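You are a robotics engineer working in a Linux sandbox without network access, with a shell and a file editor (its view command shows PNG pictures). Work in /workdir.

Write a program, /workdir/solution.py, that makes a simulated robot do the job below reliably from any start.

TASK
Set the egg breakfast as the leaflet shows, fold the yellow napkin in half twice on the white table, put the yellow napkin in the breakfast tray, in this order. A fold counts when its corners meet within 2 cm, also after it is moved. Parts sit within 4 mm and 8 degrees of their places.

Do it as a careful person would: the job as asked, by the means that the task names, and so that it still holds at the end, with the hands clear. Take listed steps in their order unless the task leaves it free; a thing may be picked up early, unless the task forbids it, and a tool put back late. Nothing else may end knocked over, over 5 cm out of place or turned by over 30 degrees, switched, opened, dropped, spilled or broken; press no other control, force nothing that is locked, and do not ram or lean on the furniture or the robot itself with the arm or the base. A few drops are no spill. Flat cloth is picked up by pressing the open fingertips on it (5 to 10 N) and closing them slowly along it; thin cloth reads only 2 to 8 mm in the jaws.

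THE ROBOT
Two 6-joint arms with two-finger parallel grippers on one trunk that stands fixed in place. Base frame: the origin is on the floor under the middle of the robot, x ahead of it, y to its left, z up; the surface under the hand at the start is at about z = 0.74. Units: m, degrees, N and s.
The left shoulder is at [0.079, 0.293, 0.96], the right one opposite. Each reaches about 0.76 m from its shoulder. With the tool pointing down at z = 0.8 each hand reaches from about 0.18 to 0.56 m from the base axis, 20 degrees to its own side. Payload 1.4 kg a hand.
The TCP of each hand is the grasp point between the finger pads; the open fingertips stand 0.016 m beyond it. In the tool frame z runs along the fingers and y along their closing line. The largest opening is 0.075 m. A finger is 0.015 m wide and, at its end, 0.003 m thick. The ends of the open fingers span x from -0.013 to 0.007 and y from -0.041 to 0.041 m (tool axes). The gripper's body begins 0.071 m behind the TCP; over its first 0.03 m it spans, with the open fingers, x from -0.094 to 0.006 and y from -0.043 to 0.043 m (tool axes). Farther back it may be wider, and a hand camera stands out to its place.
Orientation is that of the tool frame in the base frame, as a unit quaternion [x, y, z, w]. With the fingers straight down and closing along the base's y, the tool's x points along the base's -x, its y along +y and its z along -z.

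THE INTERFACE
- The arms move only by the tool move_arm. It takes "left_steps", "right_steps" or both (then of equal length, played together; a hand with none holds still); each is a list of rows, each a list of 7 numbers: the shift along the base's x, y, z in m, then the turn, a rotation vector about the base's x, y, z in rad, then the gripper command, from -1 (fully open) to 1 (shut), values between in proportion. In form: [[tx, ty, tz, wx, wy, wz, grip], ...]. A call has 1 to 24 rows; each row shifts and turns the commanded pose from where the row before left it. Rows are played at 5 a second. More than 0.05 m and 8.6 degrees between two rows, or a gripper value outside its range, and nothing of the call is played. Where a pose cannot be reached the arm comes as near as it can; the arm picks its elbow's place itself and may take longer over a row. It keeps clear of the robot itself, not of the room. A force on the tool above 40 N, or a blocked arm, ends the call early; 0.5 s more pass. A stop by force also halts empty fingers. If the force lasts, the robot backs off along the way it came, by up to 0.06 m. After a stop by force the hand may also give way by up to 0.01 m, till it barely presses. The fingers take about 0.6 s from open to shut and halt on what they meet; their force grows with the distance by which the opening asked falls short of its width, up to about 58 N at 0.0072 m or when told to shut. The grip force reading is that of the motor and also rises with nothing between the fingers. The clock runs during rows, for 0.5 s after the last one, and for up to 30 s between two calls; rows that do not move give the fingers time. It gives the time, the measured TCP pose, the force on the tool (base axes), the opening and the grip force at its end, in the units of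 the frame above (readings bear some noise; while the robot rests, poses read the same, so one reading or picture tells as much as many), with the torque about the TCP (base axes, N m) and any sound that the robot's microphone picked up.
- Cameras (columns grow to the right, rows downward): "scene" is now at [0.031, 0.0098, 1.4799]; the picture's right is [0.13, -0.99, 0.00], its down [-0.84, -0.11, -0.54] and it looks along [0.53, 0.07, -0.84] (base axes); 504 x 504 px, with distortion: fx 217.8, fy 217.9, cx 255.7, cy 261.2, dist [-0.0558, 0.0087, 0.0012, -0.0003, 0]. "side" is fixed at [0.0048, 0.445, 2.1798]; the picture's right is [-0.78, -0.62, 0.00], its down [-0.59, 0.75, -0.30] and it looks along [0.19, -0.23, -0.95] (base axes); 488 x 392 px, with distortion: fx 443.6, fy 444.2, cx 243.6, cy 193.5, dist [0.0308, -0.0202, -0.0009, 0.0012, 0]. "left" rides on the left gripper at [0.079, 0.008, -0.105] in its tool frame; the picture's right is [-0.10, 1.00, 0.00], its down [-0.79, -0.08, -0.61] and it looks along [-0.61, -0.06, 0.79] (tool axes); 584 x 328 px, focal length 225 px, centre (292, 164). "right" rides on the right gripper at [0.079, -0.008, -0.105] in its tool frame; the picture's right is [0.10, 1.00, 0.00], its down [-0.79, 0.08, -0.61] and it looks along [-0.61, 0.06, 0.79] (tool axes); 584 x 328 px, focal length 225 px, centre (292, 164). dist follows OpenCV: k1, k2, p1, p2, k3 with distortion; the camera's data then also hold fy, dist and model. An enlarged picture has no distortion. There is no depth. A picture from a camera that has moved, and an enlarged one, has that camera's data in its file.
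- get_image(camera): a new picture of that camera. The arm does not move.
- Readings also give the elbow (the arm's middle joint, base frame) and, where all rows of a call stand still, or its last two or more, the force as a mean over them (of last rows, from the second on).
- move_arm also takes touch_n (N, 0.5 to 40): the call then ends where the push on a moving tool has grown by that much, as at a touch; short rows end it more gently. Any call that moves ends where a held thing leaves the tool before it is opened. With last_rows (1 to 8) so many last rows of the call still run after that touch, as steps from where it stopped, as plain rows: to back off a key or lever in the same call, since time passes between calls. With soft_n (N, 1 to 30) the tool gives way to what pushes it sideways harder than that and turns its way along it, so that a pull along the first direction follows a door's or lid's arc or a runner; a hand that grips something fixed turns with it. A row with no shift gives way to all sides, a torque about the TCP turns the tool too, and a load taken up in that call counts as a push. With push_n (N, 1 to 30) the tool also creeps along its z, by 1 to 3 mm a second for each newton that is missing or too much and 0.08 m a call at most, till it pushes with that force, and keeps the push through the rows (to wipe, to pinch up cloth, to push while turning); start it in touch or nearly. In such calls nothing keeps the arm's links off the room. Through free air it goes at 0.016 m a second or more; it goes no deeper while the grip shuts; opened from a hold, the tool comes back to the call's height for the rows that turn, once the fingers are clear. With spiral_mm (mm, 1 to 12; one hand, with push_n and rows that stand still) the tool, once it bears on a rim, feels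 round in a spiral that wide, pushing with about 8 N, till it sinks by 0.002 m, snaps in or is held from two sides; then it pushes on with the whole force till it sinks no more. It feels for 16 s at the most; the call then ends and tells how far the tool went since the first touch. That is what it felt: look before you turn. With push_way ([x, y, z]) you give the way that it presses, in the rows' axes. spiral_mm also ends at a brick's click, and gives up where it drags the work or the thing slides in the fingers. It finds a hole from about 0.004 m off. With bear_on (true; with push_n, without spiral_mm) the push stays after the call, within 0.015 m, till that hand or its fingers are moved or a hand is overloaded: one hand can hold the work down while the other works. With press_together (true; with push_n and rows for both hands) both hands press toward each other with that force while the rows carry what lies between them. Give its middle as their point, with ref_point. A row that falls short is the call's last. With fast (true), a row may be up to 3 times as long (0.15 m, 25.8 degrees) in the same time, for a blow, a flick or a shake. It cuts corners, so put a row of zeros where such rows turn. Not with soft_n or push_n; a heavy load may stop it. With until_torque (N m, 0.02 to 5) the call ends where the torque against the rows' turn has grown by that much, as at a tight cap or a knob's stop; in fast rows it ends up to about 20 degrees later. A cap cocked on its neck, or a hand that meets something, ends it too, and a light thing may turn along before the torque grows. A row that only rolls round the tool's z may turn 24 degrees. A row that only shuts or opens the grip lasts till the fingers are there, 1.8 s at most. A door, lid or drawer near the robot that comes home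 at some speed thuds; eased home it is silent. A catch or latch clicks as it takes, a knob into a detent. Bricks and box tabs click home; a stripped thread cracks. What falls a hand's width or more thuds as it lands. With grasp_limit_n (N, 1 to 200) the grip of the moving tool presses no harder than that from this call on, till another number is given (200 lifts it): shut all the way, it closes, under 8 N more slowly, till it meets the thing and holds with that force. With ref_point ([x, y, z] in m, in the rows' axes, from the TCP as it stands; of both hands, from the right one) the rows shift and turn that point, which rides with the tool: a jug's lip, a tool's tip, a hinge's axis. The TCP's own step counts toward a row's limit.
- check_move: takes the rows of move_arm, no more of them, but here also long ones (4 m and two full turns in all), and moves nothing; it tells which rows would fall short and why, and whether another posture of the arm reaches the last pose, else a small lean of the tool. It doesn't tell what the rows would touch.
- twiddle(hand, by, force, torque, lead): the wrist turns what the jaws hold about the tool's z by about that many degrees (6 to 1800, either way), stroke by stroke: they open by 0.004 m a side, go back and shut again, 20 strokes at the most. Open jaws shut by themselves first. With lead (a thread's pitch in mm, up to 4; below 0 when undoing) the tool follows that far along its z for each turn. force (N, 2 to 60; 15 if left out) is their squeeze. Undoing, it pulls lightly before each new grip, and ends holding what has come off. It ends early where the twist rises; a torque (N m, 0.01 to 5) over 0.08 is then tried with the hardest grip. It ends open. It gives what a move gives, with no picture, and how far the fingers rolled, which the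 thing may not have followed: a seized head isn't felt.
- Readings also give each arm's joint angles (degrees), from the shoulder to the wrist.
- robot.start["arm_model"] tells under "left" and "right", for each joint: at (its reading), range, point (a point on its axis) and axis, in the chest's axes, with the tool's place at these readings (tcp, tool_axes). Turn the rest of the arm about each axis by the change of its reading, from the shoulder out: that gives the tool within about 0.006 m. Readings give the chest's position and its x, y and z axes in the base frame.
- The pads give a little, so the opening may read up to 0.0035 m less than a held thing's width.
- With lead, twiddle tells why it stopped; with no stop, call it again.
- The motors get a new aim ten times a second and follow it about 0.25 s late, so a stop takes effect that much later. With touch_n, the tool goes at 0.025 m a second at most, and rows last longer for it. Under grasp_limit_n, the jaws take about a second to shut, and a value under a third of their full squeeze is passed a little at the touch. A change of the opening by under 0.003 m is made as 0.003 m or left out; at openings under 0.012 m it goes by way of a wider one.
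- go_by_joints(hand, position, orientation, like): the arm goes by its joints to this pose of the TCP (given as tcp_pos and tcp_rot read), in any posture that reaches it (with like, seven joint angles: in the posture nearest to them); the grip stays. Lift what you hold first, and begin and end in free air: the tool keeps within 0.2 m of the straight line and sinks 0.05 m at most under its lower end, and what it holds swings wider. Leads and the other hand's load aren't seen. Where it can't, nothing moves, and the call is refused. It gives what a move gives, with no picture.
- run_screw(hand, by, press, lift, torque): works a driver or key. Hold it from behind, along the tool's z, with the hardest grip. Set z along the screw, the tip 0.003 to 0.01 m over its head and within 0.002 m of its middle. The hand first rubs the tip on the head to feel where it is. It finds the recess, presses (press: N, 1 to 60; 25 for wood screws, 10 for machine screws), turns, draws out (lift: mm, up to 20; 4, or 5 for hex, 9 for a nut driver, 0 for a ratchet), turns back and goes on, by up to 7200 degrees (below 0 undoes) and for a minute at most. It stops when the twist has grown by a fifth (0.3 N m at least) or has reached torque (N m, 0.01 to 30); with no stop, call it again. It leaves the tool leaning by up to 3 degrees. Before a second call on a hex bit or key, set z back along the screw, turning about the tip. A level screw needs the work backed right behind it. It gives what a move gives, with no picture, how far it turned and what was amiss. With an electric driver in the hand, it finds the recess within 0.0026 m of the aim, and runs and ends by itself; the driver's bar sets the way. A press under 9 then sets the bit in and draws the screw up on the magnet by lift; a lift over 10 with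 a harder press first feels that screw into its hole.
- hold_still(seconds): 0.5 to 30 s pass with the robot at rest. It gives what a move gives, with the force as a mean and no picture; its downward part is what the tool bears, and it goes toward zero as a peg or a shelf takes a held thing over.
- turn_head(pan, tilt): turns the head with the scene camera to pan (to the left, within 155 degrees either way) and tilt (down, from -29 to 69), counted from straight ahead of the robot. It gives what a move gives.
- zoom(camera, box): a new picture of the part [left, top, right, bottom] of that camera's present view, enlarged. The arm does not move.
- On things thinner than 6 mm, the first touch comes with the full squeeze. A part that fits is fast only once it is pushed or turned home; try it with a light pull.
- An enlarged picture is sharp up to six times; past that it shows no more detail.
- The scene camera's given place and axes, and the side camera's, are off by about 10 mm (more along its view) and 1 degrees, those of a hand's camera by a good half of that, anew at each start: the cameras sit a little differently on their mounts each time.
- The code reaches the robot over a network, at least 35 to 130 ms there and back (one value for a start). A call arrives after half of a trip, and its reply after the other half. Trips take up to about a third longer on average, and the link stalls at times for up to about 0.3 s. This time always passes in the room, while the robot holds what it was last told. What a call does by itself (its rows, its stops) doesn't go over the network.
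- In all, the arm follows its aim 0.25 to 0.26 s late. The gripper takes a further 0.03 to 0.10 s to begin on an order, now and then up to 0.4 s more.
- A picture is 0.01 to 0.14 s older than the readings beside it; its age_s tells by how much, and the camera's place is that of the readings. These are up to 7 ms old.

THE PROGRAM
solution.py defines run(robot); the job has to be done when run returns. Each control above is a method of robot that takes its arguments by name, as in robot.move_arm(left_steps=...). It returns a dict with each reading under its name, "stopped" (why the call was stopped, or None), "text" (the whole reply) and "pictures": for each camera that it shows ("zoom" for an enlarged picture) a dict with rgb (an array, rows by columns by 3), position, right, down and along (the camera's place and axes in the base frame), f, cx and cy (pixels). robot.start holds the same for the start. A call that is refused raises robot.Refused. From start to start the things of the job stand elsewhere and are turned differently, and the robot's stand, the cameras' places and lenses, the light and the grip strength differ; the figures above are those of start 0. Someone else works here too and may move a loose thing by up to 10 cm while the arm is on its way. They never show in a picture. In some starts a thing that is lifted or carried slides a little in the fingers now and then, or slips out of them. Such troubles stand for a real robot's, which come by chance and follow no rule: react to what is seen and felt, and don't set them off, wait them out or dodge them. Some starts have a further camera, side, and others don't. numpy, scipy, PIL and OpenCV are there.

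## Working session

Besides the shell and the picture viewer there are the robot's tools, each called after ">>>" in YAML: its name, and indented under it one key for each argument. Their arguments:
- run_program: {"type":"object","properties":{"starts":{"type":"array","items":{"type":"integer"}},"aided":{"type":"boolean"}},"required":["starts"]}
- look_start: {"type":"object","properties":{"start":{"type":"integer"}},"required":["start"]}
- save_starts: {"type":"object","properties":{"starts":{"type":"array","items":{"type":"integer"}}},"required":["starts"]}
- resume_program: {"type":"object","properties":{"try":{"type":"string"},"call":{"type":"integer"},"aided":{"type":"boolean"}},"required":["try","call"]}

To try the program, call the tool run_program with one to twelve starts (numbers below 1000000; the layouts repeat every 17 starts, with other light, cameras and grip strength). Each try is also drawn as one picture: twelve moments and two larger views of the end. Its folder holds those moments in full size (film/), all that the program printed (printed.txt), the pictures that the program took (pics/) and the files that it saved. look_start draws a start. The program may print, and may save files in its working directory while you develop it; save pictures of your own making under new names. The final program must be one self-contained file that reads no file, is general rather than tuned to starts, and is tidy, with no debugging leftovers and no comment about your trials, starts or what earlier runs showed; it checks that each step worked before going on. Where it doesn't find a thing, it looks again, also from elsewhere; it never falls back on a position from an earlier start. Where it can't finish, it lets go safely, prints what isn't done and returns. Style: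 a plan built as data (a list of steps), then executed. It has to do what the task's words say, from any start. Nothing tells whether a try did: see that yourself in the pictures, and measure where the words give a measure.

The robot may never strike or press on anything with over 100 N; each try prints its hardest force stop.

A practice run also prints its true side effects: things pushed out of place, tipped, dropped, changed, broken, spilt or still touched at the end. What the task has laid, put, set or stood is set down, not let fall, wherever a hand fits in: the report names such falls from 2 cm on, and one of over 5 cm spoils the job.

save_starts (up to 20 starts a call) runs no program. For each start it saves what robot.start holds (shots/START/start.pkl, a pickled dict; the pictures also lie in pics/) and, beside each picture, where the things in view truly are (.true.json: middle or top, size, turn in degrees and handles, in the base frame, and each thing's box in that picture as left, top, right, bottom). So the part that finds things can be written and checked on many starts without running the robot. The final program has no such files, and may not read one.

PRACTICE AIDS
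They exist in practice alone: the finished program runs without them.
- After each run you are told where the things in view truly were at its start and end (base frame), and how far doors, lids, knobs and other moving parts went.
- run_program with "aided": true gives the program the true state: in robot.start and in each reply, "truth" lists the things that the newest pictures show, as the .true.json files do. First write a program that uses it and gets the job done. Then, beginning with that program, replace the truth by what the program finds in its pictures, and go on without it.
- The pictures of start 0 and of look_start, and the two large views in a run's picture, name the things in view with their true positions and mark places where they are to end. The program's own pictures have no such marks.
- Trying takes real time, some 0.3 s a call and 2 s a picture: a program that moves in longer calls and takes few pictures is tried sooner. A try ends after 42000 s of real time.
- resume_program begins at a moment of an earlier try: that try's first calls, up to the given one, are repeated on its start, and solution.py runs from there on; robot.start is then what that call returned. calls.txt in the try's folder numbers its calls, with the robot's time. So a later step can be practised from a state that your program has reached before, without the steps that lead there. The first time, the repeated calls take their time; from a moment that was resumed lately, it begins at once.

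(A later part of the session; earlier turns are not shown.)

```bash
cd /workdir && cut -c1-230 runs/024_start51/log.txt | head -230
```

```text
[3 t=6 r=26] tray [8.3 2.4 0.  0.  0.  2.7]
[11 t=20 r=71] calib 3 tray [-4.9  2.1  0.   0.   0.  -7.4]
[14 t=26 r=102] survey [(0.91, 5, 0, ''), (0.91, 8, 0, ''), (0.74, 5, 1, ''), (0.67, 7, 1, ''), (0.96, 9, 0, ''), (0.91, 4, 0, ''), (0.93, 10, 0, '')]  
[14 t=26 r=102] == egg cup
[17 t=46 r=154]   inspect [0.47]  err[-0.1, 7.2, -2.4] tilt 1/0 
[19 t=49 r=166]   follow [0.47]  err[-0.4, 6.2, -0.7] tilt 1/0 tool[1.3, 1.4, 13.3]
[21 t=51 r=171]   follow [0.51]  err[0.1, 6.3, -0.3] tilt 1/0 tool[-0.8, -0.3, 7.0]
[23 t=52 r=176]   follow [0.51]  err[-0.0, 6.5, 0.5] tilt 1/0 tool[0.7, -0.2, 6.9]
[25 t=55 r=188] picked gap 45.9 tilt 40 q [14.0, 18.0, 145.0, -23.0, -6.0, 9.0] place q [33.0, 69.0, 49.0, 20.0, 0.0, 0.0] 
[28 t=63 r=234]   on_tray [] T0.74 err[-2.7, 1.2, -0.9] tilt 1/1 
[28 t=63 r=234]   sight [] T0.74 err[-2.7, 1.2, -0.9] tilt 1/1 off[-1.4, -0.5, 22.1] 1.4d held[-4.8, 0.5, 8.0] F2.5
[30 t=64 r=243]   on_tray [] T0.68 err[-2.4, 1.2, -0.4] tilt 0/1 
[30 t=64 r=243]   sight [] T0.68 err[-2.4, 1.2, -0.4] tilt 0/1 off[-1.4, 0.6, 9.6] 0.3d held[-4.3, 0.4, 7.1] F0.6
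[32 t=65 r=250]   on_tray [] T0.70 err[-2.2, 0.9, -0.0] tilt 0/1 
[32 t=65 r=250]   sight [] T0.70 err[-2.2, 0.9, -0.0] tilt 0/1 off[-0.8, 0.4, 7.0] 0.4d held[-4.3, 0.3, 7.0] F0.4
[34 t=67 r=258]   on_tray [] T0.69 err[-2.2, 1.0, -0.8] tilt 0/1 
[34 t=67 r=258]   sight [] T0.69 err[-2.2, 1.0, -0.8] tilt 0/1 off[-0.6, 0.3, 7.2] 0.5d held[-4.1, 0.3, 6.8] F0.8
[36 t=68 r=265]   on_tray [] T0.70 err[-1.6, 2.6, -0.7] tilt 0/1 
[36 t=68 r=265]   sight [] T0.70 err[-1.6, 2.6, -0.7] tilt 0/1 off[0.9, 1.7, 5.3] 0.2d held[-5.1, 0.1, 7.8] F0.1
[38 t=69 r=274]   on_tray [] T0.66 err[-4.2, 4.8, -0.8] tilt 2/2 
[38 t=69 r=274]   sight [] T0.66 err[-4.2, 4.8, -0.8] tilt 2/2 off[4.0, 3.3, 1.2] 2.0d held[-6.9, 0.1, 10.0] F-1.2
[41 t=72 r=296]   on_tray [] T0.69 err[-3.0, 3.0, 0.5] tilt 4/9 
[41 t=72 r=296]   sight [] T0.69 err[-3.0, 3.0, 0.5] tilt 4/9 off[1.0, 0.5, 7.6] 4.3d held[-7.1, -0.1, 8.5] F-2.7
[43 t=73 r=304]   on_tray [] T0.68 err[-1.6, 1.1, 0.2] tilt 5/9 
[43 t=73 r=304]   sight [] T0.68 err[-1.6, 1.1, 0.2] tilt 5/9 off[-1.0, -0.4, 8.3] 4.6d held[-5.5, -0.1, 7.0] F-2.1
[45 t=75 r=316]   on_tray [] T0.74 err[-1.2, 0.6, 0.4] tilt 0/4 
[45 t=75 r=316]   sight [] T0.74 err[-1.2, 0.6, 0.4] tilt 0/4 off[-1.1, -1.5, 7.4] 0.2d held[-5.1, -0.1, 6.4] F-0.8
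[47 t=76 r=323]   on_tray [] T0.71 err[-1.0, 0.3, 0.2] tilt 1/4 
[47 t=76 r=323]   sight [] T0.71 err[-1.0, 0.3, 0.2] tilt 1/4 off[0.7, -0.4, 8.2] 0.6d held[-4.8, -0.4, 6.2] F0.2
[49 t=77 r=331]   on_tray [] T0.71 err[-1.1, 0.1, -0.2] tilt 1/4 
[49 t=77 r=331]   sight [] T0.71 err[-1.1, 0.1, -0.2] tilt 1/4 off[-0.3, 1.8, 7.9] 1.0d held[-4.5, -0.3, 6.1] F0.7
[51 t=79 r=339]   on_tray [] T0.72 err[-1.0, 1.5, 0.2] tilt 1/4 
[51 t=79 r=339]   sight [] T0.72 err[-1.0, 1.5, 0.2] tilt 1/4 off[-0.2, 1.5, 6.2] 0.6d held[-5.4, -0.6, 6.8] F1.2
[54 t=81 r=356]   on_tray [] T0.66 err[0.2, -1.3, -0.1] tilt 1/3 
[54 t=81 r=356]   sight [] T0.66 err[0.2, -1.3, -0.1] tilt 1/3 off[-1.7, -1.5, 0.9] 1.1d held[-2.6, 0.1, 4.8] F1.9
[57 t=85 r=373]   follow [0.7]  err[-2.8, 1.6, 0.1] tilt 0/0 tool[14.5, 1.8, 65.0]
[57 t=85 r=373]   on_tray [] T0.80 err[-2.7, 1.2, -1.2] tilt 0/0 
[62 t=94 r=397] survey [(0.57, 3, 0, 'S'), (0.91, 5, 0, ''), (0.74, 3, 1, ''), (0.67, 6, 3, ''), (0.96, 8, 0, ''), (0.91, 2, 0, ''), (0.93, 8, 0, '')]  
[62 t=94 r=397] RESULT egg cup True [1.5, 0.3, 0.0] 0 33 tray [0.46, -0.02]
[62 t=94 r=397] == egg cup
[65 t=101 r=424]   inspect [0.7]  err[1.5, 1.9, 0.5] tilt 1/0 
[67 t=106 r=448]   follow [0.56]  err[0.8, 2.1, 0.5] tilt 1/0 tool[2.5, 1.0, 16.6]
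[69 t=108 r=455]   follow [0.54]  err[0.6, 2.1, 0.2] tilt 1/0 tool[3.1, 0.0, 8.2]
[71 t=109 r=460]   follow [0.53]  err[0.7, 2.7, 0.3] tilt 1/0 tool[-1.7, -0.7, 7.3]
[73 t=112 r=474] picked gap 45.9 tilt 28 q [-17.0, 25.0, 126.0, -1.0, -1.0, 2.0] place q [19.0, 54.0, 71.0, 25.0, 1.0, -1.0] 
[76 t=119 r=520]   on_tray [] T0.69 err[-1.7, 1.9, 0.4] tilt 1/0 
[76 t=119 r=520]   sight [] T0.69 err[-1.7, 1.9, 0.4] tilt 1/0 off[-2.6, 0.7, 27.4] 1.4d held[-1.2, 0.4, 8.1] F1.2
[78 t=121 r=531]   on_tray [] T0.68 err[-1.3, 1.4, 0.3] tilt 0/1 
[78 t=121 r=531]   sight [] T0.68 err[-1.3, 1.4, 0.3] tilt 0/1 off[0.1, -2.2, 11.3] 0.4d held[-1.0, 0.4, 7.8] F1.6
[80 t=122 r=539]   on_tray [] T0.68 err[-1.6, 0.8, 0.1] tilt 1/1 
[80 t=122 r=539]   sight [] T0.68 err[-1.6, 0.8, 0.1] tilt 1/1 off[0.6, -1.7, 7.1] 0.7d held[-1.1, 0.4, 7.9] F1.1
[82 t=123 r=549]   on_tray [] T0.70 err[-1.6, 1.4, 0.4] tilt 0/1 
[82 t=123 r=549]   sight [] T0.70 err[-1.6, 1.4, 0.4] tilt 0/1 off[-0.8, 0.2, 6.4] 0.5d held[-1.0, 0.2, 7.7] F0.3
[84 t=124 r=558]   on_tray [] T0.71 err[-0.7, 1.4, 0.3] tilt 0/1 
[84 t=124 r=558]   sight [] T0.71 err[-0.7, 1.4, 0.3] tilt 0/1 off[-0.8, 0.2, 6.3] 0.4d held[-1.0, 0.2, 7.6] F1.0
[86 t=126 r=568]   on_tray [] T0.71 err[-0.8, 1.4, 0.3] tilt 0/1 
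[86 t=126 r=568]   sight [] T0.71 err[-0.8, 1.4, 0.3] tilt 0/1 off[-0.9, 0.3, 6.3] 0.4d held[-1.0, 0.3, 7.6] F0.4
[89 t=128 r=587]   on_tray [] T0.69 err[-0.0, -1.0, 0.5] tilt 0/1 
[89 t=128 r=587]   sight [] T0.69 err[-0.0, -1.0, 0.5] tilt 0/1 off[-0.4, 0.6, 6.5] 0.4d held[0.5, 0.2, 6.0] F2.2
[91 t=129 r=594]   on_tray [] T0.73 err[-0.0, -0.9, 0.4] tilt 0/1 
[91 t=129 r=594]   sight [] T0.73 err[-0.0, -0.9, 0.4] tilt 0/1 off[-0.3, 0.6, 6.4] 0.3d held[0.5, 0.2, 6.0] F-2.8
[93 t=130 r=602]   on_tray [] T0.70 err[-1.5, 1.3, 0.2] tilt 0/1 
[93 t=130 r=602]   sight [] T0.70 err[-1.5, 1.3, 0.2] tilt 0/1 off[0.2, -0.0, 4.2] 0.3d held[-1.1, 0.3, 7.7] F-0.1
[95 t=132 r=609]   on_tray [] T0.70 err[-2.8, 3.2, -0.6] tilt 1/1 
[95 t=132 r=609]   sight [] T0.70 err[-2.8, 3.2, -0.6] tilt 1/1 off[2.3, 1.5, 3.4] 1.3d held[-2.6, 0.5, 9.5] F-3.9
[97 t=133 r=618]   on_tray [] T0.68 err[-1.0, 0.9, 0.0] tilt 0/1 
[97 t=133 r=618]   sight [] T0.68 err[-1.0, 0.9, 0.0] tilt 0/1 off[-2.3, -1.4, 10.0] 0.2d held[-0.9, 0.3, 7.3] F-0.8
[99 t=134 r=627]   on_tray [] T0.69 err[-1.2, 1.2, 0.6] tilt 0/1 
[99 t=134 r=627]   sight [] T0.69 err[-1.2, 1.2, 0.6] tilt 0/1 off[-1.9, -1.3, 10.6] 0.3d held[-0.8, 0.3, 7.2] F0.4
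[102 t=137 r=645]   on_tray [] T0.68 err[-1.3, 1.1, -0.4] tilt 1/1 
[102 t=137 r=645]   sight [] T0.68 err[-1.3, 1.1, -0.4] tilt 1/1 off[2.1, 0.9, -0.4] 0.7d held[-0.1, 0.1, 7.6] F2.8
[105 t=141 r=655]   follow [0.8]  err[-1.6, 1.6, 0.4] tilt 0/0 tool[20.9, 1.0, 60.4]
[105 t=141 r=655]   on_tray [] T0.75 err[-1.5, 1.0, -0.1] tilt 0/0 
[109 t=148 r=671] survey [(0.57, 3, 0, 'S'), (0.37, 19, 87, ''), (0.74, 4, 2, ''), (0.67, 6, 3, ''), (0.96, 9, 0, ''), (0.91, 3, 1, ''), (0.93, 8, 1, '')]  
[109 t=148 r=671] RESULT egg cup False [0.4, 0.8, 0.0] 0 253 tray [0.46, -0.02]
[109 t=148 r=671] == egg cup
[109 t=148 r=673] TROUBLE there is no way to grip the egg cup
[111 t=148 r=680] survey [(0.57, 3, 0, 'S'), (0.44, 4, 0, ''), (0.74, 4, 2, ''), (0.67, 6, 4, ''), (0.96, 8, 1, ''), (0.91, 3, 1, ''), (0.93, 8, 1, '')]  
[111 t=148 r=680] RESULT egg cup False [0.4, 0.8, 0.0] 0 253 tray [0.46, -0.02]
[111 t=148 r=680] == egg cup
[114 t=160 r=700]   inspect [0.56]  err[-0.7, 2.4, -1.8] tilt 1/0 
[116 t=165 r=713]   follow [0.38]  err[-0.8, 2.8, -1.4] tilt 0/0 tool[-0.8, 1.1, 14.1]
[118 t=166 r=717]   follow [0.35]  err[-1.5, 2.1, -1.5] tilt 1/0 tool[-0.2, 1.3, 7.6]
[120 t=167 r=720]   follow [0.35]  err[-1.3, 2.0, -1.3] tilt 1/0 tool[-0.4, 0.7, 6.4]
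[122 t=170 r=733] picked gap 45.9 tilt 29 q [20.0, 54.0, 72.0, 23.0, 0.0, 2.0] place q [20.0, 54.0, 71.0, 24.0, 1.0, -1.0] 
[124 t=173 r=750]   on_tray [] T0.70 err[-1.4, 2.1, -0.1] tilt 2/1 
[124 t=173 r=750]   sight [] T0.70 err[-1.4, 2.1, -0.1] tilt 2/1 off[-1.5, -0.8, 27.9] 1.8d held[-1.7, 0.3, 7.8] F0.6
[126 t=175 r=762]   on_tray [] T0.69 err[-1.3, 1.0, -0.2] tilt 1/1 
[126 t=175 r=762]   sight [] T0.69 err[-1.3, 1.0, -0.2] tilt 1/1 off[-3.4, -2.4, 11.8] 0.5d held[-1.4, 0.4, 7.4] F0.9
[128 t=176 r=772]   on_tray [] T0.70 err[-1.5, 1.0, 0.1] tilt 1/0 
[128 t=176 r=772]   sight [] T0.70 err[-1.5, 1.0, 0.1] tilt 1/0 off[-3.6, -2.1, 7.1] 1.2d held[-1.4, 0.3, 7.4] F0.1
[130 t=177 r=781]   on_tray [] T0.71 err[-1.9, 1.3, 0.0] tilt 2/1 
[130 t=177 r=781]   sight [] T0.71 err[-1.9, 1.3, 0.0] tilt 2/1 off[-0.4, -0.8, 6.0] 1.7d held[-1.5, 0.4, 7.6] F-0.2
[132 t=178 r=788]   on_tray [] T0.71 err[-0.8, 1.3, 0.7] tilt 2/1 
[132 t=178 r=788]   sight [] T0.71 err[-0.8, 1.3, 0.7] tilt 2/1 off[-0.6, -1.0, 6.7] 1.7d held[-1.2, 0.4, 7.1] F0.9
[134 t=180 r=793]   on_tray [] T0.71 err[-1.0, 1.3, 0.6] tilt 2/1 
[134 t=180 r=793]   sight [] T0.71 err[-1.0, 1.3, 0.6] tilt 2/1 off[-0.5, -0.7, 6.6] 1.8d held[-1.3, 0.4, 7.3] F0.8
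[137 t=182 r=804]   on_tray [] T0.70 err[-0.6, 1.1, 0.5] tilt 2/0 
[137 t=182 r=804]   sight [] T0.70 err[-0.6, 1.1, 0.5] tilt 2/0 off[2.3, 0.7, 6.5] 1.7d held[-0.9, 0.3, 7.0] F4.5
[139 t=183 r=810]   on_tray [] T0.72 err[-1.2, 0.9, -0.2] tilt 2/1 
[139 t=183 r=810]   sight [] T0.72 err[-1.2, 0.9, -0.2] tilt 2/1 off[0.2, 1.3, 6.8] 1.8d held[-1.3, 0.3, 7.2] F-2.2
[141 t=184 r=815]   on_tray [] T0.71 err[-1.2, 0.7, -0.0] tilt 1/1 
[141 t=184 r=815]   sight [] T0.71 err[-1.2, 0.7, -0.0] tilt 1/1 off[1.1, 1.3, 9.0] 1.4d held[-1.2, 0.2, 7.0] F-2.6
[143 t=186 r=820]   on_tray [] T0.71 err[-1.2, 1.7, -0.0] tilt 1/0 
[143 t=186 r=820]   sight [] T0.71 err[-1.2, 1.7, -0.0] tilt 1/0 off[0.2, 0.4, 5.0] 1.0d held[-1.9, 0.3, 7.8] F-1.2
[145 t=187 r=828]   on_tray [] T0.71 err[-2.2, 1.4, 0.1] tilt 1/0 
[145 t=187 r=828]   sight [] T0.71 err[-2.2, 1.4, 0.1] tilt 1/0 off[0.0, 0.4, 5.1] 1.0d held[-1.8, 0.4, 7.8] F-2.7
[147 t=188 r=836]   on_tray [] T0.71 err[-1.1, 0.7, 0.2] tilt 1/1 
[147 t=188 r=836]   sight [] T0.71 err[-1.1, 0.7, 0.2] tilt 1/1 off[0.2, -0.6, 8.2] 1.0d held[-1.3, 0.3, 7.1] F-2.8
[150 t=191 r=853]   on_tray [] T0.69 err[-1.1, 1.0, -0.6] tilt 2/1 
[150 t=191 r=853]   sight [] T0.69 err[-1.1, 1.0, -0.6] tilt 2/1 off[1.3, 1.0, 5.4] 1.7d held[-1.2, 0.3, 7.4] F3.4
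[152 t=192 r=863]   on_tray [] T0.69 err[-0.5, 1.2, -0.2] tilt 1/0 
[152 t=192 r=863]   sight [] T0.69 err[-0.5, 1.2, -0.2] tilt 1/0 off[-0.3, 1.5, 6.8] 1.3d held[-1.0, 0.1, 6.7] F-2.4
[154 t=193 r=872]   on_tray [] T0.69 err[-0.7, 0.7, 0.0] tilt 1/1 
[154 t=193 r=872]   sight [] T0.69 err[-0.7, 0.7, 0.0] tilt 1/1 off[-1.6, 0.9, 7.0] 1.0d held[-1.2, 0.2, 7.0] F-2.2
[156 t=194 r=880]   on_tray [] T0.71 err[-0.9, 1.0, -0.3] tilt 1/1 
[156 t=194 r=880]   sight [] T0.71 err[-0.9, 1.0, -0.3] tilt 1/1 off[-1.3, 0.0, 6.7] 0.9d held[-1.3, 0.2, 7.1] F1.2
[158 t=196 r=891]   on_tray [] T0.71 err[-1.5, 1.1, 0.6] tilt 1/1 
[158 t=196 r=891]   sight [] T0.71 err[-1.5, 1.1, 0.6] tilt 1/1 off[-1.1, -0.4, 6.6] 0.7d held[-1.4, 0.2, 7.1] F0.3
[160 t=197 r=900]   on_tray [] T0.70 err[-1.5, 1.2, 0.5] tilt 1/1 
[160 t=197 r=900]   sight [] T0.70 err[-1.5, 1.2, 0.5] tilt 1/1 off[-1.1, -0.3, 6.5] 0.6d held[-1.5, 0.3, 7.2] F0.7
[163 t=199 r=919]   on_tray [] T0.69 err[-0.5, -0.3, 0.4] tilt 1/1 
[163 t=199 r=919]   sight [] T0.69 err[-0.5, -0.3, 0.4] tilt 1/1 off[-1.8, -1.3, 4.4] 1.4d held[-0.3, 0.2, 6.1] F1.2
[165 t=200 r=929]   on_tray [] T0.71 err[-0.3, 0.6, 0.7] tilt 1/2 
[165 t=200 r=929]   sight [] T0.71 err[-0.3, 0.6, 0.7] tilt 1/2 off[0.6, -0.3, 7.7] 0.8d held[-1.0, 0.2, 6.7] F-3.8
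[167 t=202 r=937]   on_tray [] T0.73 err[-0.7, 1.4, -0.1] tilt 1/2 
[167 t=202 r=937]   sight [] T0.73 err[-0.7, 1.4, -0.1] tilt 1/2 off[0.5, 0.0, 7.9] 0.9d held[-1.1, 0.3, 6.8] F-0.8
[169 t=203 r=945]   on_tray [] T0.71 err[-0.7, 0.8, -0.4] tilt 0/2 
[169 t=203 r=945]   sight [] T0.71 err[-0.7, 0.8, -0.4] tilt 0/2 off[-0.2, 0.1, 6.6] 0.5d held[-1.3, 0.3, 7.2] F-1.8
[171 t=204 r=957]   on_tray [] T0.69 err[-0.8, 0.1, -0.4] tilt 1/2 
[171 t=204 r=957]   sight [] T0.69 err[-0.8, 0.1, -0.4] tilt 1/2 off[-0.9, 0.1, 3.7] 0.6d held[-0.6, 0.3, 6.6] F1.8
[173 t=206 r=969]   on_tray [] T0.69 err[-1.0, 1.4, 0.3] tilt 1/3 
[173 t=206 r=969]   sight [] T0.69 err[-1.0, 1.4, 0.3] tilt 1/3 off[0.6, 1.3, 7.3] 1.3d held[-1.5, 0.3, 7.6] F-2.4
[175 t=207 r=977]   on_tray [] T0.71 err[-1.2, 1.3, -0.0] tilt 2/3 
[175 t=207 r=977]   sight [] T0.71 err[-1.2, 1.3, -0.0] tilt 2/3 off[-0.3, 0.5, 7.0] 1.8d held[-1.1, 0.3, 6.7] F0.1
[177 t=208 r=987]   on_tray [] T0.71 err[-0.4, 0.4, -0.1] tilt 2/3 
[177 t=208 r=987]   sight [] T0.71 err[-0.4, 0.4, -0.1] tilt 2/3 off[-0.2, -0.2, 6.9] 1.7d held[-1.0, 0.3, 6.6] F-0.4
[179 t=209 r=996]   on_tray [] T0.71 err[-1.7, 0.9, -0.5] tilt 1/3 
[179 t=209 r=996]   sight [] T0.71 err[-1.7, 0.9, -0.5] tilt 1/3 off[0.3, 0.1, 6.5] 1.4d held[-1.5, 0.4, 7.4] F0.3
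[181 t=210 r=1004]   on_tray [] T0.72 err[-1.6, 0.9, 0.5] tilt 1/3 
[181 t=210 r=1004]   sight [] T0.72 err[-1.6, 0.9, 0.5] tilt 1/3 off[0.2, -0.0, 6.5] 1.4d held[-1.4, 0.4, 7.3] F0.7
[184 t=213 r=1024]   on_tray [] T0.69 err[-0.5, -0.2, -0.0] tilt 1/3 
[184 t=213 r=1024]   sight [] T0.69 err[-0.5, -0.2, -0.0] tilt 1/3 off[2.1, -0.1, 6.0] 1.4d held[-0.6, 0.3, 6.5] F2.3
[186 t=214 r=1034]   on_tray [] T0.68 err[-1.3, 1.1, -0.4] tilt 2/3 
[186 t=214 r=1034]   sight [] T0.68 err[-1.3, 1.1, -0.4] tilt 2/3 off[3.5, 0.7, 5.6] 1.7d held[-1.5, 0.3, 7.6] F-2.4
[188 t=216 r=1045]   on_tray [] T0.71 err[-2.1, 1.6, -0.2] tilt 2/4 
[188 t=216 r=1045]   sight [] T0.71 err[-2.1, 1.6, -0.2] tilt 2/4 off[-0.6, 0.4, 6.8] 2.4d held[-2.0, 0.4, 8.1] F-1.4
[190 t=217 r=1056]   on_tray [] T0.69 err[-0.8, 0.8, 0.4] tilt 1/2 
[190 t=217 r=1056]   sight [] T0.69 err[-0.8, 0.8, 0.4] tilt 1/2 off[-1.2, -1.7, 8.4] 0.8d held[-1.4, 0.4, 7.1] F0.4
[192 t=218 r=1065]   on_tray [] T0.69 err[-1.1, 1.4, 0.3] tilt 1/2 
[192 t=218 r=1065]   sight [] T0.69 err[-1.1, 1.4, 0.3] tilt 1/2 off[0.7, 0.4, 9.3] 1.4d held[-1.3, 0.4, 6.9] F-0.2
[194 t=220 r=1075]   on_tray [] T0.70 err[-1.3, 2.2, -0.7] tilt 1/2 
[194 t=220 r=1075]   sight [] T0.70 err[-1.3, 2.2, -0.7] tilt 1/2 off[0.5, 0.6, 5.4] 1.1d held[-2.1, 0.3, 8.2] F-0.4
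[197 t=222 r=1095]   on_tray [] T0.70 err[-2.3, 2.7, -1.1] tilt 1/2 
[197 t=222 r=1095]   sight [] T0.70 err[-2.3, 2.7, -1.1] tilt 1/2 off[-1.4, -0.6, 5.9] 0.6d held[-1.4, 0.3, 8.5] F1.8
[201 t=227 r=1123]   follow [0.41]  err[-3.7, 2.4, -2.1] tilt 5/12 tool[17.3, 5.9, 79.5]
[201 t=227 r=1123]   on_tray [] T0.72 err[-3.6, 1.7, -2.5] tilt 6/12 
[205 t=234 r=1156] survey [(0.57, 4, 1, 'S'), (0.47, 3, 6, 'S'), (0.74, 4, 2, ''), (0.67, 6, 4, ''), (0.96, 8, 1, ''), (0.91, 4, 1, ''), (0.93, 8, 1, '')]  
[205 t=234 r=1156] RESULT egg cup False [0.4, 0.8, 3.0] 12 256 tray [0.46, -0.02]
[205 t=234 r=1156] == salt shaker
[208 t=242 r=1194]   inspect [0.69]  err[-0.4, -0.5, 0.4] tilt 2/0 
[210 t=247 r=1221]   follow [0.6]  err[-0.8, -0.2, -0.1] tilt 3/0 tool[5.7, 1.7, 17.8]
[212 t=248 r=1228]   follow [0.68]  err[-0.9, 0.1, -0.6] tilt 4/0 tool[1.6, -0.3, 8.4]
[214 t=250 r=1234]   follow [0.65]  err[-1.1, 1.0, -0.4] tilt 5/0 tool[-0.5, 0.7, 8.1]
[215 t=252 r=1248] picked gap 31.3 tilt 30 q [9.0, 43.0, 94.0, 10.0, -1.0, 1.0] place q [29.0, 72.0, 35.0, 42.0, 2.0, -3.0] 
[217 t=257 r=1296]   on_tray [] T0.77 err[0.1, -1.2, 1.0] tilt 3/3 
[217 t=257 r=1296]   sight [] T0.77 err[0.1, -1.2, 1.0] tilt 3/3 off[-6.2, -2.9, 23.1] 2.7d held[1.9, 0.2, 4.3] F-1.1
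[217 t=257 r=1296] TROUBLE the right arm cannot reach there
[223 t=268 r=1347] survey [(0.57, 4, 1, 'S'), (0.47, 3, 8, 'S'), (0.69, 0, 0, ''), (0.67, 6, 4, ''), (0.96, 8, 1, ''), (0.91, 5, 1, ''), (0.93, 7, 2, '')] WRONG [('salt shaker', 187)]
[223 t=268 r=1347] RESULT salt shaker False [-14.2, 9.7, -4.0] 72 26 tray [0.46, -0.02]
[223 t=268 r=1347] == salt shaker
[227 t=282 r=1377]   inspect [0.38]  err[9.1, -1.5, -1.9] tilt 3/72 
[231 t=288 r=1394]   inspect [0.42]  err[5.0, -4.0, -7.5] tilt 2/72 
[233 t=293 r=1413]   follow [0.32]  err[1.3, -0.6, -7.1] tilt 2/72 tool[-4.5, 1.5, 19.9]
[235 t=295 r=1421]   follow [0.32]  err[-2.0, -4.0, -6.6] tilt 2/72 tool[-1.2, 4.7, 8.6]
[237 t=296 r=1430]   follow [0.32]  err[-4.3, -3.6, -6.5] tilt 2/72 tool[-5.2, 3.5, 7.1]
[239 t=300 r=1450] picked gap 30.7 tilt 32 q [28.0, 76.0, 30.0, 41.0, 12.0, -17.0] place q [29.0, 62.0, 58.0, 22.0, 3.0, -3.0] 
[241 t=304 r=1474]   on_tray [] T0.72 err[5.2, -4.2, -15.0] tilt 17/79 
[241 t=304 r=1474]   sight [] T0.72 err[5.2, -4.2, -15.0] tilt 17/79 off[-14.9, -8.7, 14.2] 16.9d held[9.9, -0.4, 13.3] F1.9
[243 t=307 r=1492]   on_tray [] T0.73 err[3.5, -3.2, -17.2] tilt 2/63 
[243 t=307 r=1492]   sight [] T0.73 err[3.5, -3.2, -17.2] tilt 2/63 off[-6.3, -3.3, 8.8] 1.9d held[11.5, -0.5, 11.6] F-2.0
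[245 t=308 r=1498]   on_tray [] T0.69 err[2.8, -3.2, -16.2] tilt 2/62 
[245 t=308 r=1498]   sight [] T0.69 err[2.8, -3.2, -16.2] tilt 2/62 off[1.8, -0.5, 12.8] 1.8d held[11.5, -0.5, 11.1] F0.4
[247 t=310 r=1505]   on_tray [] T0.65 err[5.0, -6.0, -17.5] tilt 4/63 
[247 t=310 r=1505]   sight [] T0.65 err[5.0, -6.0, -17.5] tilt 4/63 off[-4.9, -5.1, 0.6] 3.5d held[13.4, -0.0, 9.5] F1.6
[249 t=311 r=1513]   on_tray [] T0.67 err[5.4, -5.9, -17.0] tilt 1/59 
[249 t=311 r=1513]   sight [] T0.67 err[5.4, -5.9, -17.0] tilt 1/59 off[-3.5, -0.8, 5.0] 0.5d held[14.0, -0.1, 8.3] F-2.7
[251 t=312 r=1520]   on_tray [] T0.62 err[4.0, -4.9, -17.7] tilt 0/59 
[251 t=312 r=1520]   sight [] T0.62 err[4.0, -4.9, -17.7] tilt 0/59 off[2.8, 2.7, 10.3] 0.3d held[12.9, -0.3, 9.7] F0.8
[254 t=315 r=1534]   on_tray [] T0.56 err[3.5, -3.5, -17.1] tilt 0/59 
[254 t=315 r=1534]   sight [] T0.56 err[3.5, -3.5, -17.1] tilt 0/59 off[-3.6, -2.8, -6.1] 0.5d held[12.6, -0.2, 10.6] F2.0
[257 t=319 r=1544]   follow [0.37]  err[14.3, -11.2, 6.1] tilt 1/80 tool[39.8, -1.1, 54.3]
[257 t=319 r=1545]   on_tray [] T0.71 err[14.4, -12.2, 4.7] tilt 0/80 
[262 t=328 r=1574] survey [(0.57, 4, 1, 'S'), (0.47, 3, 9, 'S'), (0.69, 0, 0, ''), (0.67, 6, 4, ''), (0.96, 8, 1, ''), (0.91, 5, 1, ''), (0.93, 7, 2, '')] WRONG [('salt shaker', 183)]
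[262 t=328 r=1574] RESULT salt shaker False [-7.9, 7.3, -6.0] 80 39 tray [0.46, -0.02]
[262 t=328 r=1574] == salt shaker
[266 t=341 r=1635]   inspect [0.37]  err[2.0, -8.4, 1.8] tilt 2/80 
[270 t=348 r=1668]   inspect [0.47]  err[7.8, -5.8, -1.0] tilt 4/80 
[272 t=351 r=1683]   follow [0.37]  err[8.5, -7.3, -1.2] tilt 4/80 tool[17.0, 4.9, 22.0]
[274 t=353 r=1692]   follow [0.37]  err[7.2, -5.4, -0.8] tilt 3/80 tool[-17.3, -4.0, 5.1]
[276 t=354 r=1702]   follow [0.35]  err[4.4, -8.4, -0.9] tilt 4/80 tool[-1.5, 2.7, 7.3]
[278 t=360 r=1733] !! move_arm stopped in row 2 (right hand): the held thing left the tool; the commanded pose is now the measured one
[278 t=360 r=1733] TROUBLE the salt shaker is not in the fingers
[285 t=372 r=1795] survey [(0.57, 4, 1, 'S'), (0.47, 3, 9, 'S'), (0.69, 0, 0, ''), (0.67, 6, 4, ''), (0.96, 8, 1, ''), (0.91, 6, 1, ''), (0.93, 7, 2, '')] WRONG [('salt shaker', 183)]
[285 t=372 r=1795] RESULT salt shaker False [-9.0, 8.2, -6.0] 76 37 tray [0.46, -0.02]
[285 t=372 r=1795] == pepper shaker
[288 t=382 r=1833]   inspect [0.67]  err[-0.3, -0.2, -0.0] tilt 3/0 
[290 t=388 r=1856]   follow [0.64]  err[-1.1, 0.3, -0.4] tilt 3/0 tool[1.4, 1.1, 17.1]
[292 t=389 r=1859]   follow [0.64]  err[-1.4, 1.1, -0.9] tilt 3/0 tool[-1.8, 0.6, 8.1]
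[294 t=390 r=1863]   follow [0.68]  err[-1.9, 2.1, -1.0] tilt 3/0 tool[-5.8, 1.5, 8.3]
[296 t=394 r=1883] picked gap 31.3 tilt 31 q [1.0, 42.0, 96.0, 8.0, 2.0, -3.0] place q [23.0, 63.0, 54.0, 35.0, 10.0, -19.0] 
[299 t=400 r=1940]   on_tray [] T0.74 err[-8.4, 6.0, -6.7] tilt 6/4 
[299 t=400 r=1940]   sight [] T0.74 err[-8.4, 6.0, -6.7] tilt 6/4 off[-2.2, 3.2, 26.4] 6.1d held[-0.7, 0.6, 14.5] F1.8
[301 t=402 r=1955]   on_tray [] T0.69 err[-7.4, 4.5, -4.4] tilt 1/2 
[301 t=402 r=1955]   sight [] T0.69 err[-7.4, 4.5, -4.4] tilt 1/2 off[-3.6, -1.8, 11.6] 1.3d held[0.1, 0.7, 12.9] F-0.5
[303 t=403 r=1967]   on_tray [] T0.68 err[-6.6, 4.1, -4.5] tilt 1/2 
[303 t=403 r=1967]   sight [] T0.68 err[-6.6, 4.1, -4.5] tilt 1/2 off[-3.2, -1.6, 9.5] 1.1d held[0.7, 0.7, 12.1] F-0.2
[305 t=404 r=1976]   on_tray [] T0.73 err[-7.3, 4.4, -5.4] tilt 1/1 
[305 t=404 r=1976]   sight [] T0.73 err[-7.3, 4.4, -5.4] tilt 1/1 off[-4.0, -1.0, 3.6] 0.7d held[0.4, 0.8, 12.6] F0.1
[307 t=406 r=1986]   on_tray [] T0.70 err[-6.9, 4.3, -5.1] tilt 1/2 
[307 t=406 r=1986]   sight [] T0.70 err[-6.9, 4.3, -5.1] tilt 1/2 off[-0.1, 1.8, 7.9] 1.1d held[0.6, 0.8, 12.4] F-0.3
[309 t=407 r=1996]   on_tray [] T0.73 err[-7.8, 3.9, -5.2] tilt 2/2 
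[309 t=407 r=1996]   sight [] T0.73 err[-7.8, 3.9, -5.2] tilt 2/2 off[-0.5, -0.1, 3.8] 1.6d held[0.1, 1.2, 12.9] F-1.8
[312 t=409 r=2015]   on_tray [] T0.66 err[-8.8, 5.4, -5.2] tilt 2/2 
[312 t=409 r=2015]   sight [] T0.66 err[-8.8, 5.4, -5.2] tilt 2/2 off[2.1, 1.0, 6.8] 2.2d held[-0.8, 1.4, 14.0] F1.0
[314 t=410 r=2023]   on_tray [] T0.68 err[-8.3, 4.6, -5.2] tilt 2/2 
[314 t=410 r=2023]   sight [] T0.68 err[-8.3, 4.6, -5.2] tilt 2/2 off[0.2, -0.4, 7.8] 2.0d held[-0.3, 1.3, 13.4] F-3.0
[316 t=412 r=2033]   on_tray [] T0.70 err[-8.7, 4.8, -5.9] tilt 1/3 
[316 t=412 r=2033]   sight [] T0.70 err[-8.7, 4.8, -5.9] tilt 1/3 off[4.9, 0.1, 10.1] 0.9d held[-0.5, 1.2, 13.7] F0.3
[318 t=413 r=2041]   on_tray [] T0.70 err[-6.3, 4.5, -4.4] tilt 1/2 
```

```bash
cd /workdir; grep -h "RESULT\|TROUBLE\|!!\|picked" runs/024_start51/log.txt | cut -c1-170 | tail -n +18; echo; grep -h "RESULT\|TROUBLE\|!!\|picked\|WRONG" runs/024_start59/log.txt | cut -c1-170; cat src/off.py | head -50
```

```text
[385 t=465 r=2319] RESULT pepper shaker False [-19.8, -20.4, -7.0] 105 260 tray [0.46, -0.02]
[385 t=465 r=2321] TROUBLE there is no way to grip the pepper shaker
[387 t=465 r=2345] RESULT pepper shaker False [-19.8, -20.4, -7.0] 105 260 tray [0.46, -0.02]
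[387 t=465 r=2347] TROUBLE there is no way to grip the pepper shaker
[389 t=465 r=2371] RESULT pepper shaker False [-19.8, -20.4, -7.0] 105 260 tray [0.46, -0.02]
[397 t=494 r=2433] picked gap 41.8 tilt 44 q [-11.0, 33.0, 126.0, -25.0, 2.0, -1.0] place q [31.0, 66.0, 48.0, 23.0, 10.0, -9.0] 
[421 t=526 r=2580] RESULT brown boiled egg False [3.8, -2.5, 0.5] 24 -14 tray [0.46, -0.02]
[425 t=539 r=2616] TROUBLE the brown boiled egg is not where it was seen
[430 t=548 r=2656] RESULT brown boiled egg False [3.8, -2.5, 0.5] 24 -14 tray [0.46, -0.02]
[434 t=562 r=2686] TROUBLE the brown boiled egg is not where it was seen
[439 t=571 r=2733] RESULT brown boiled egg False [3.8, -2.5, 0.5] 24 -14 tray [0.46, -0.02]
[450 t=595 r=2841] picked gap 41.2 tilt 30 q [11.0, 30.0, 117.0, -0.0, -3.0, 5.0] place q [19.0, 52.0, 70.0, 27.0, 1.0, -1.0] 
[452 t=601 r=2859] TROUBLE the right arm cannot reach there
[457 t=610 r=2899] RESULT white boiled egg False [0.4, 0.8, 0.5] 16 19 tray [0.46, -0.02]
[475 t=647 r=3016] picked gap 41.2 tilt 26 q [21.0, 54.0, 65.0, 34.0, -8.0, 15.0] place q [37.0, 50.0, 80.0, 48.0, -1.0, -74.0] via
[498 t=675 r=3136] RESULT white boiled egg False [-51.4, -156.5, -33.5] 99 127 tray [0.46, -0.02]
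[510 t=702 r=3215] picked gap 40.9 tilt 43 q [54.0, 68.0, 60.0, 67.0, -41.0, -60.0] place q [22.0, 41.0, 110.0, -29.0, -9.0, 9.0] 
[516 t=717 r=3317] !! move_arm stops so far: 1, the hardest at 40 N | stopped in row 5 (right hand): the force on the tool passed its limit at 40 N (the readings are from
[516 t=717 r=3317] TROUBLE a move was stopped: stopped in row 5 (right hand): the force on the tool passed its limit at 40 N (the readings are from after the stop); the c
[517 t=718 r=3324] !! move_arm stops so far: 1, the hardest at 40 N
[518 t=720 r=3335] !! move_arm stops so far: 1, the hardest at 40 N
[519 t=722 r=3340] !! move_arm stops so far: 1, the hardest at 40 N
[520 t=726 r=3359] !! move_arm stops so far: 1, the hardest at 40 N
[521 t=729 r=3375] !! move_arm stops so far: 1, the hardest at 40 N
[523 t=729 r=3384] RESULT white boiled egg False [0.8, -3.2, 1.5] 25 21 tray [0.46, -0.02]
[524 t=739 r=3429] !! move_arm stops so far: 1, the hardest at 40 N
[525 t=743 r=3448] !! move_arm stops so far: 1, the hardest at 40 N
[526 t=745 r=3455] !! move_arm stops so far: 1, the hardest at 40 N
[528 t=748 r=3472] !! move_arm stops so far: 1, the hardest at 40 N
[530 t=750 r=3480] !! move_arm stops so far: 1, the hardest at 40 N
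[532 t=751 r=3487] !! move_arm stops so far: 1, the hardest at 40 N
[534 t=752 r=3496] !! move_arm stops so far: 1, the hardest at 40 N
[535 t=754 r=3501] !! move_arm stops so far: 1, the hardest at 40 N
[535 t=754 r=3501] picked gap 9.0 tilt 12 q [11.0, 16.0, 139.0, 18.0, 10.0, -75.0] place q [34.0, 62.0, 59.0, 40.0, 1.0, -48.0] 
[536 t=759 r=3519] !! move_arm stops so far: 1, the hardest at 40 N
[538 t=761 r=3533] !! move_arm stops so far: 1, the hardest at 40 N
[540 t=762 r=3545] !! move_arm stops so far: 1, the hardest at 40 N
[542 t=764 r=3555] !! move_arm stops so far: 1, the hardest at 40 N
[544 t=765 r=3567] !! move_arm stops so far: 1, the hardest at 40 N
[546 t=766 r=3579] !! move_arm stops so far: 1, the hardest at 40 N
[548 t=768 r=3592] !! move_arm stops so far: 1, the hardest at 40 N
[550 t=769 r=3605] !! move_arm stops so far: 1, the hardest at 40 N
[552 t=770 r=3615] !! move_arm stops so far: 1, the hardest at 40 N
[554 t=771 r=3625] !! move_arm stops so far: 1, the hardest at 40 N
[556 t=772 r=3638] !! move_arm stops so far: 1, the hardest at 40 N
[558 t=774 r=3648] !! move_arm stops so far: 1, the hardest at 40 N
[560 t=775 r=3659] !! move_arm stops so far: 1, the hardest at 40 N
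[561 t=776 r=3669] !! move_arm stops so far: 1, the hardest at 40 N
[563 t=777 r=3679] !! move_arm stops so far: 1, the hardest at 40 N
[565 t=779 r=3690] !! move_arm stops so far: 1, the hardest at 40 N
[567 t=780 r=3698] !! move_arm stops so far: 1, the hardest at 40 N
[569 t=782 r=3713] !! move_arm stops so far: 1, the hardest at 40 N
[571 t=783 r=3723] !! move_arm stops so far: 1, the hardest at 40 N
[573 t=784 r=3730] !! move_arm stops so far: 1, the hardest at 40 N
[575 t=785 r=3738] !! move_arm stops so far: 1, the hardest at 40 N
[577 t=786 r=3749] !! move_arm stops so far: 1, the hardest at 40 N
[579 t=787 r=3760] !! move_arm stops so far: 1, the hardest at 40 N
[581 t=789 r=3769] !! move_arm stops so far: 1, the hardest at 40 N
[582 t=790 r=3784] !! move_arm stops so far: 1, the hardest at 40 N
[584 t=791 r=3796] !! move_arm stops so far: 1, the hardest at 40 N
[586 t=793 r=3809] !! move_arm stops so far: 1, the hardest at 40 N
[588 t=794 r=3820] !! move_arm stops so far: 1, the hardest at 40 N
[590 t=795 r=3832] !! move_arm stops so far: 1, the hardest at 40 N
[592 t=796 r=3844] !! move_arm stops so far: 1, the hardest at 40 N
[594 t=797 r=3855] !! move_arm stops so far: 1, the hardest at 40 N
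[595 t=799 r=3871] !! move_arm stops so far: 1, the hardest at 40 N
[597 t=800 r=3883] !! move_arm stops so far: 1, the hardest at 40 N
[598 t=802 r=3898] !! move_arm stops so far: 1, the hardest at 40 N
[599 t=804 r=3911] !! move_arm stops so far: 1, the hardest at 40 N
[601 t=806 r=3919] !! move_arm stops so far: 1, the hardest at 40 N
[602 t=811 r=3938] !! move_arm stops so far: 1, the hardest at 40 N
[603 t=815 r=3953] !! move_arm stops so far: 1, the hardest at 40 N
[605 t=815 r=3960] RESULT wooden egg spoon True [-0.4, 0.4, 2.0] 0 -1 tray [0.46, -0.02]

[15 t=26 r=105] survey [(0.9, 4, 0, ''), (0.89, 3, 0, ''), (0.51, 0, 0, ''), (0.66, 0, 0, ''), (0.82, 7, 91, ''), (0.92, 3, 0, ''), (0.96, 9, 0, '')] WRONG [('salt shaker
[26 t=55 r=187] picked gap 45.8 tilt 46 q [15.0, 17.0, 150.0, -34.0, -16.0, 19.0] place q [31.0, 72.0, 45.0, 16.0, 3.0, 1.0] 
[63 t=97 r=412] RESULT egg cup True [-0.6, 0.6, 0.0] 0 55 tray [0.491, -0.028]
[74 t=115 r=497] picked gap 45.4 tilt 29 q [-2.0, 20.0, 132.0, -4.0, -0.0, 2.0] place q [18.0, 63.0, 54.0, 32.0, 2.0, -1.0] 
[123 t=161 r=749] RESULT egg cup True [-1.2, 0.3, 0.0] 0 37 tray [0.491, -0.028]
[134 t=180 r=814] picked gap 31.7 tilt 37 q [8.0, 39.0, 104.0, -3.0, 2.0, 4.0] place q [27.0, 70.0, 41.0, 30.0, 5.0, -3.0] 
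[171 t=218 r=1067] RESULT salt shaker False [-15.2, 11.6, -4.0] 71 43 tray [0.491, -0.028]
[171 t=218 r=1068] TROUBLE there is no way to grip the salt shaker
[173 t=218 r=1090] RESULT salt shaker False [-15.2, 11.6, -4.0] 71 43 tray [0.491, -0.028]
[173 t=218 r=1092] TROUBLE there is no way to grip the salt shaker
[175 t=218 r=1117] RESULT salt shaker False [-15.2, 11.6, -4.0] 71 43 tray [0.491, -0.028]
[186 t=250 r=1225] picked gap 31.4 tilt 31 q [1.0, 43.0, 94.0, 9.0, 2.0, -0.0] place q [23.0, 72.0, 36.0, 41.0, 6.0, -8.0] 
[222 t=286 r=1418] survey [(0.67, 7, 0, 'S'), (0.61, 7, 0, 'S'), (0.63, 12, 95, ''), (0.45, 0, 0, ''), (0.82, 9, 91, ''), (0.92, 8, 3, ''), (0.96, 9, 1, '')] WRONG [('pep
[222 t=286 r=1418] RESULT pepper shaker False [-1.3, 0.3, 0.0] 0 43 tray [0.491, -0.028]
[233 t=307 r=1499] picked gap 31.0 tilt 37 q [19.0, 62.0, 59.0, 24.0, 21.0, -25.0] place q [21.0, 64.0, 54.0, 27.0, 15.0, -19.0] 
[322 t=376 r=2018] RESULT pepper shaker False [-24.4, 15.7, -2.0] 75 54 tray [0.491, -0.028]
[322 t=376 r=2019] TROUBLE there is no way to grip the pepper shaker
[324 t=376 r=2030] RESULT pepper shaker False [-24.4, 15.7, -2.0] 75 54 tray [0.491, -0.028]
[341 t=410 r=2112] picked gap 41.3 tilt 20 q [-21.0, 67.0, 53.0, 68.0, 16.0, 61.0] place q [31.0, 59.0, 77.0, -21.0, 4.0, 2.0] 
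[368 t=445 r=2294] survey [(0.67, 0, 0, 'S'), (0.61, 9, 1, 'S'), (0.62, 12, 94, ''), (0.38, 0, 0, ''), (0.69, 0, 0, ''), (0.92, 9, 3, ''), (0.96, 7, 1, '')] WRONG [('egg 
[368 t=445 r=2294] RESULT brown boiled egg False [-2.8, 2.4, 0.5] 31 274 tray [0.502, -0.017]
[372 t=459 r=2337] TROUBLE there is no way to grip the brown boiled egg
[377 t=469 r=2378] survey [(0.67, 5, 1, 'S'), (0.61, 9, 1, 'S'), (0.62, 11, 94, ''), (0.37, 0, 0, ''), (0.35, 0, 0, ''), (0.92, 10, 3, ''), (0.96, 7, 2, '')] WRONG [('pep
[377 t=469 r=2378] RESULT brown boiled egg False [-2.8, 2.4, 0.5] 31 274 tray [0.502, -0.017]
[381 t=479 r=2415] TROUBLE there is no way to grip the brown boiled egg
[386 t=489 r=2447] survey [(0.67, 5, 2, 'S'), (0.61, 8, 1, 'S'), (0.62, 11, 94, ''), (0.47, 0, 0, ''), (0.35, 0, 0, ''), (0.92, 11, 3, ''), (0.96, 7, 2, '')] WRONG [('pep
[386 t=489 r=2447] RESULT brown boiled egg False [-2.8, 2.4, 0.5] 31 274 tray [0.502, -0.017]
[397 t=509 r=2515] picked gap 41.9 tilt 30 q [9.0, 30.0, 118.0, -1.0, -0.0, 3.0] place q [18.0, 63.0, 50.0, 36.0, 2.0, -1.0] 
[400 t=516 r=2547] TROUBLE the right arm cannot reach there
[406 t=526 r=2579] survey [(0.67, 5, 2, 'S'), (0.61, 10, 0, 'S'), (0.62, 11, 94, ''), (0.51, 0, 0, ''), (0.35, 6, 1, ''), (0.53, 0, 0, ''), (0.96, 6, 2, '')] WRONG [('pep
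[406 t=526 r=2579] RESULT white boiled egg False [-2.1, 1.9, -0.5] 1 34 tray [0.502, -0.017]
[421 t=552 r=2666] picked gap 41.6 tilt 26 q [18.0, 65.0, 43.0, 42.0, 3.0, -3.0] place q [39.0, 39.0, 100.0, 35.0, -15.0, 80.0] via
[504 t=618 r=3111] TROUBLE the white boiled egg is not where it should be
[508 t=624 r=3135] survey [(0.67, 5, 2, 'S'), (0.61, 9, 0, 'S'), (0.62, 11, 95, ''), (0.47, 0, 0, ''), (0.35, 6, 1, ''), (0.88, 7, 81, 'S'), (0.96, 7, 2, '')] WRONG [('pe
[508 t=624 r=3135] RESULT white boiled egg False [-6.3, -234.0, -33.5] 102 -61 tray [0.503, -0.017]
[522 t=654 r=3253] picked gap 41.3 tilt 41 q [13.0, 50.0, 99.0, 37.0, 39.0, 81.0] place q [17.0, 46.0, 104.0, -35.0, 6.0, 1.0] 
[559 t=693 r=3511] survey [(0.67, 6, 2, 'S'), (0.61, 10, 0, 'S'), (0.62, 11, 95, ''), (0.41, 0, 0, ''), (0.35, 7, 2, ''), (0.54, 4, 3, 'S'), (0.96, 7, 2, '')] WRONG [('pe
[559 t=693 r=3511] RESULT white boiled egg False [-2.2, 2.9, 0.5] 18 40 tray [0.503, -0.017]
[571 t=712 r=3594] picked gap 9.3 tilt 24 q [-5.0, 20.0, 133.0, 27.0, 23.0, -101.0] place q [28.0, 64.0, 56.0, 33.0, 12.0, -50.0] 
[653 t=780 r=4109] survey [(0.67, 6, 3, 'S'), (0.61, 10, 0, 'S'), (0.62, 11, 95, ''), (0.45, 0, 0, ''), (0.35, 7, 2, ''), (0.54, 5, 4, 'S'), (0.87, 7, 1, 'S')] WRONG [('p
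[653 t=780 r=4109] RESULT wooden egg spoon True [-1.0, -1.4, 2.0] 0 2 tray [0.503, -0.017]
# offline helpers
import glob, json, pickle, sys, time
exec(''.join(open(f).read() for f in sorted(glob.glob('/workdir/src/p[0-9]*.py'))))
np.set_printoptions(precision=2,suppress=True,linewidth=220,legacy='1.25')
def loadd(f):
    d=json.load(open(f.replace('.png','.json'))); d['rgb']=cv2.imread(f)[...,::-1].copy(); return d
def load(f): return Picture(loadd(f))
def draw(p,P,col=(255,0,255),k=1,im=None):
    im=cv2.resize(p.rgb,None,fx=k,fy=k,interpolation=cv2.INTER_CUBIC) if im is None else im
    P=P[p.depth(P)>0.01]
    for u in (p.project(P)+.5)*k-.5:
        if 0<=u[0]<im.shape[1]-2 and 0<=u[1]<im.shape[0]-2: x,y=int(u[0]+.5),int(u[1]+.5); im[y:y+2,x:x+2]=col
    return im
def overlay(p,shape,T,col=(255,0,255),k=1,im=None):
    return draw(p,apply(T,np.vstack([e for e,_ in shape.edges(apply(inv(T),p.eye),p.f)])[:,:3]),col,k,im)
def grid(ims,cols,f='tmp/m.png',scale=1):
    h=max(i.shape[0] for i in ims); w=max(i.shape[1] for i in ims); rows=-(-len(ims)//cols)
    M=np.zeros((rows*h,cols*w,3),np.uint8)
    for k,i in enumerate(ims): M[k//cols*h:k//cols*h+i.shape[0],k%cols*w:k%cols*w+i.shape[1]]=i
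    cv2.imwrite(f,cv2.resize(M,None,fx=scale,fy=scale,interpolation=cv2.INTER_AREA)[...,::-1])
class Replay:
    """Plays back a run's replies."""
    class Refused(Exception): pass
    class End(BaseException): pass
    def __init__(s,d,strict=False):
        s.d=d; s.log=pickle.load(open(d+'/log.pkl','rb')); s.k=0; s.strict=strict
        files=sorted(glob.glob(d+'/pics/*.png')); nums=sorted({int(f.split('/')[-1].split('_')[0]) for f in files})
        ks=[k for k,l in enumerate(s.log) if l[2].get('pictures')]
        s.num=dict(zip(ks,nums)) if len(ks)==len(nums) else dict(zip(ks[::-1],nums[::-1])); s.start=s.reply(0)
    def reply(s,k):
        r=dict(s.log[k][2]); r['pictures']={c:dict(v,rgb=cv2.imread(f'{s.d}/pics/{s.num[k]:03d}_{c}.png')[...,::-1].copy()) for c,v in r.get('pictures',{}).items()}
        return r
    def __getattr__(s,name):
        def call(**k):
            s.k+=1
            if s.k>=len(s.log) or s.log[s.k][0]!=name: raise Replay.End(f'replay ends at {s.k}: {name}')
            return s.reply(s.k)
        return call
def mkpic(o):
    c=o['cam']; p=Picture(dict(rgb=o['rgb'],position=c[:3,3],right=c[:3,0],down=c[:3,1],along=c[:3,2],f=o['f'],cx=o['c'][0]+.5,cy=o['c'][1]+.5)); p.blocked=o['blocked']; return p
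def dots(p,shape,T,k,col=(0,255,255),im=None):
    im=cv2.resize(p.rgb,None,fx=k,fy=k,interpolation=cv2.INTER_CUBIC) if im is None else im
    P=apply(T,np.vstack([e for e,_ in shape.edges(apply(inv(T),p.eye),p.f)])[:,:3]); u=p.project(P); u=u[p.shows(u)&(p.depth(P)>.01)]
    for x,y in ((u+.5)*k-.5+.5).astype(int): im[y,x]=col
    return im
def measure(p,T,edges,det,width=1.5):
    """measured offsets along normals, for shape fitting"""
    P=apply(T,edges[:,:3]); u=p.project(P); seen=p.shows(u)&(p.depth(P)>.02)
    E=Edges(p,T,edges,det,int(2.5*width+2))
    if not E.count: return None
```

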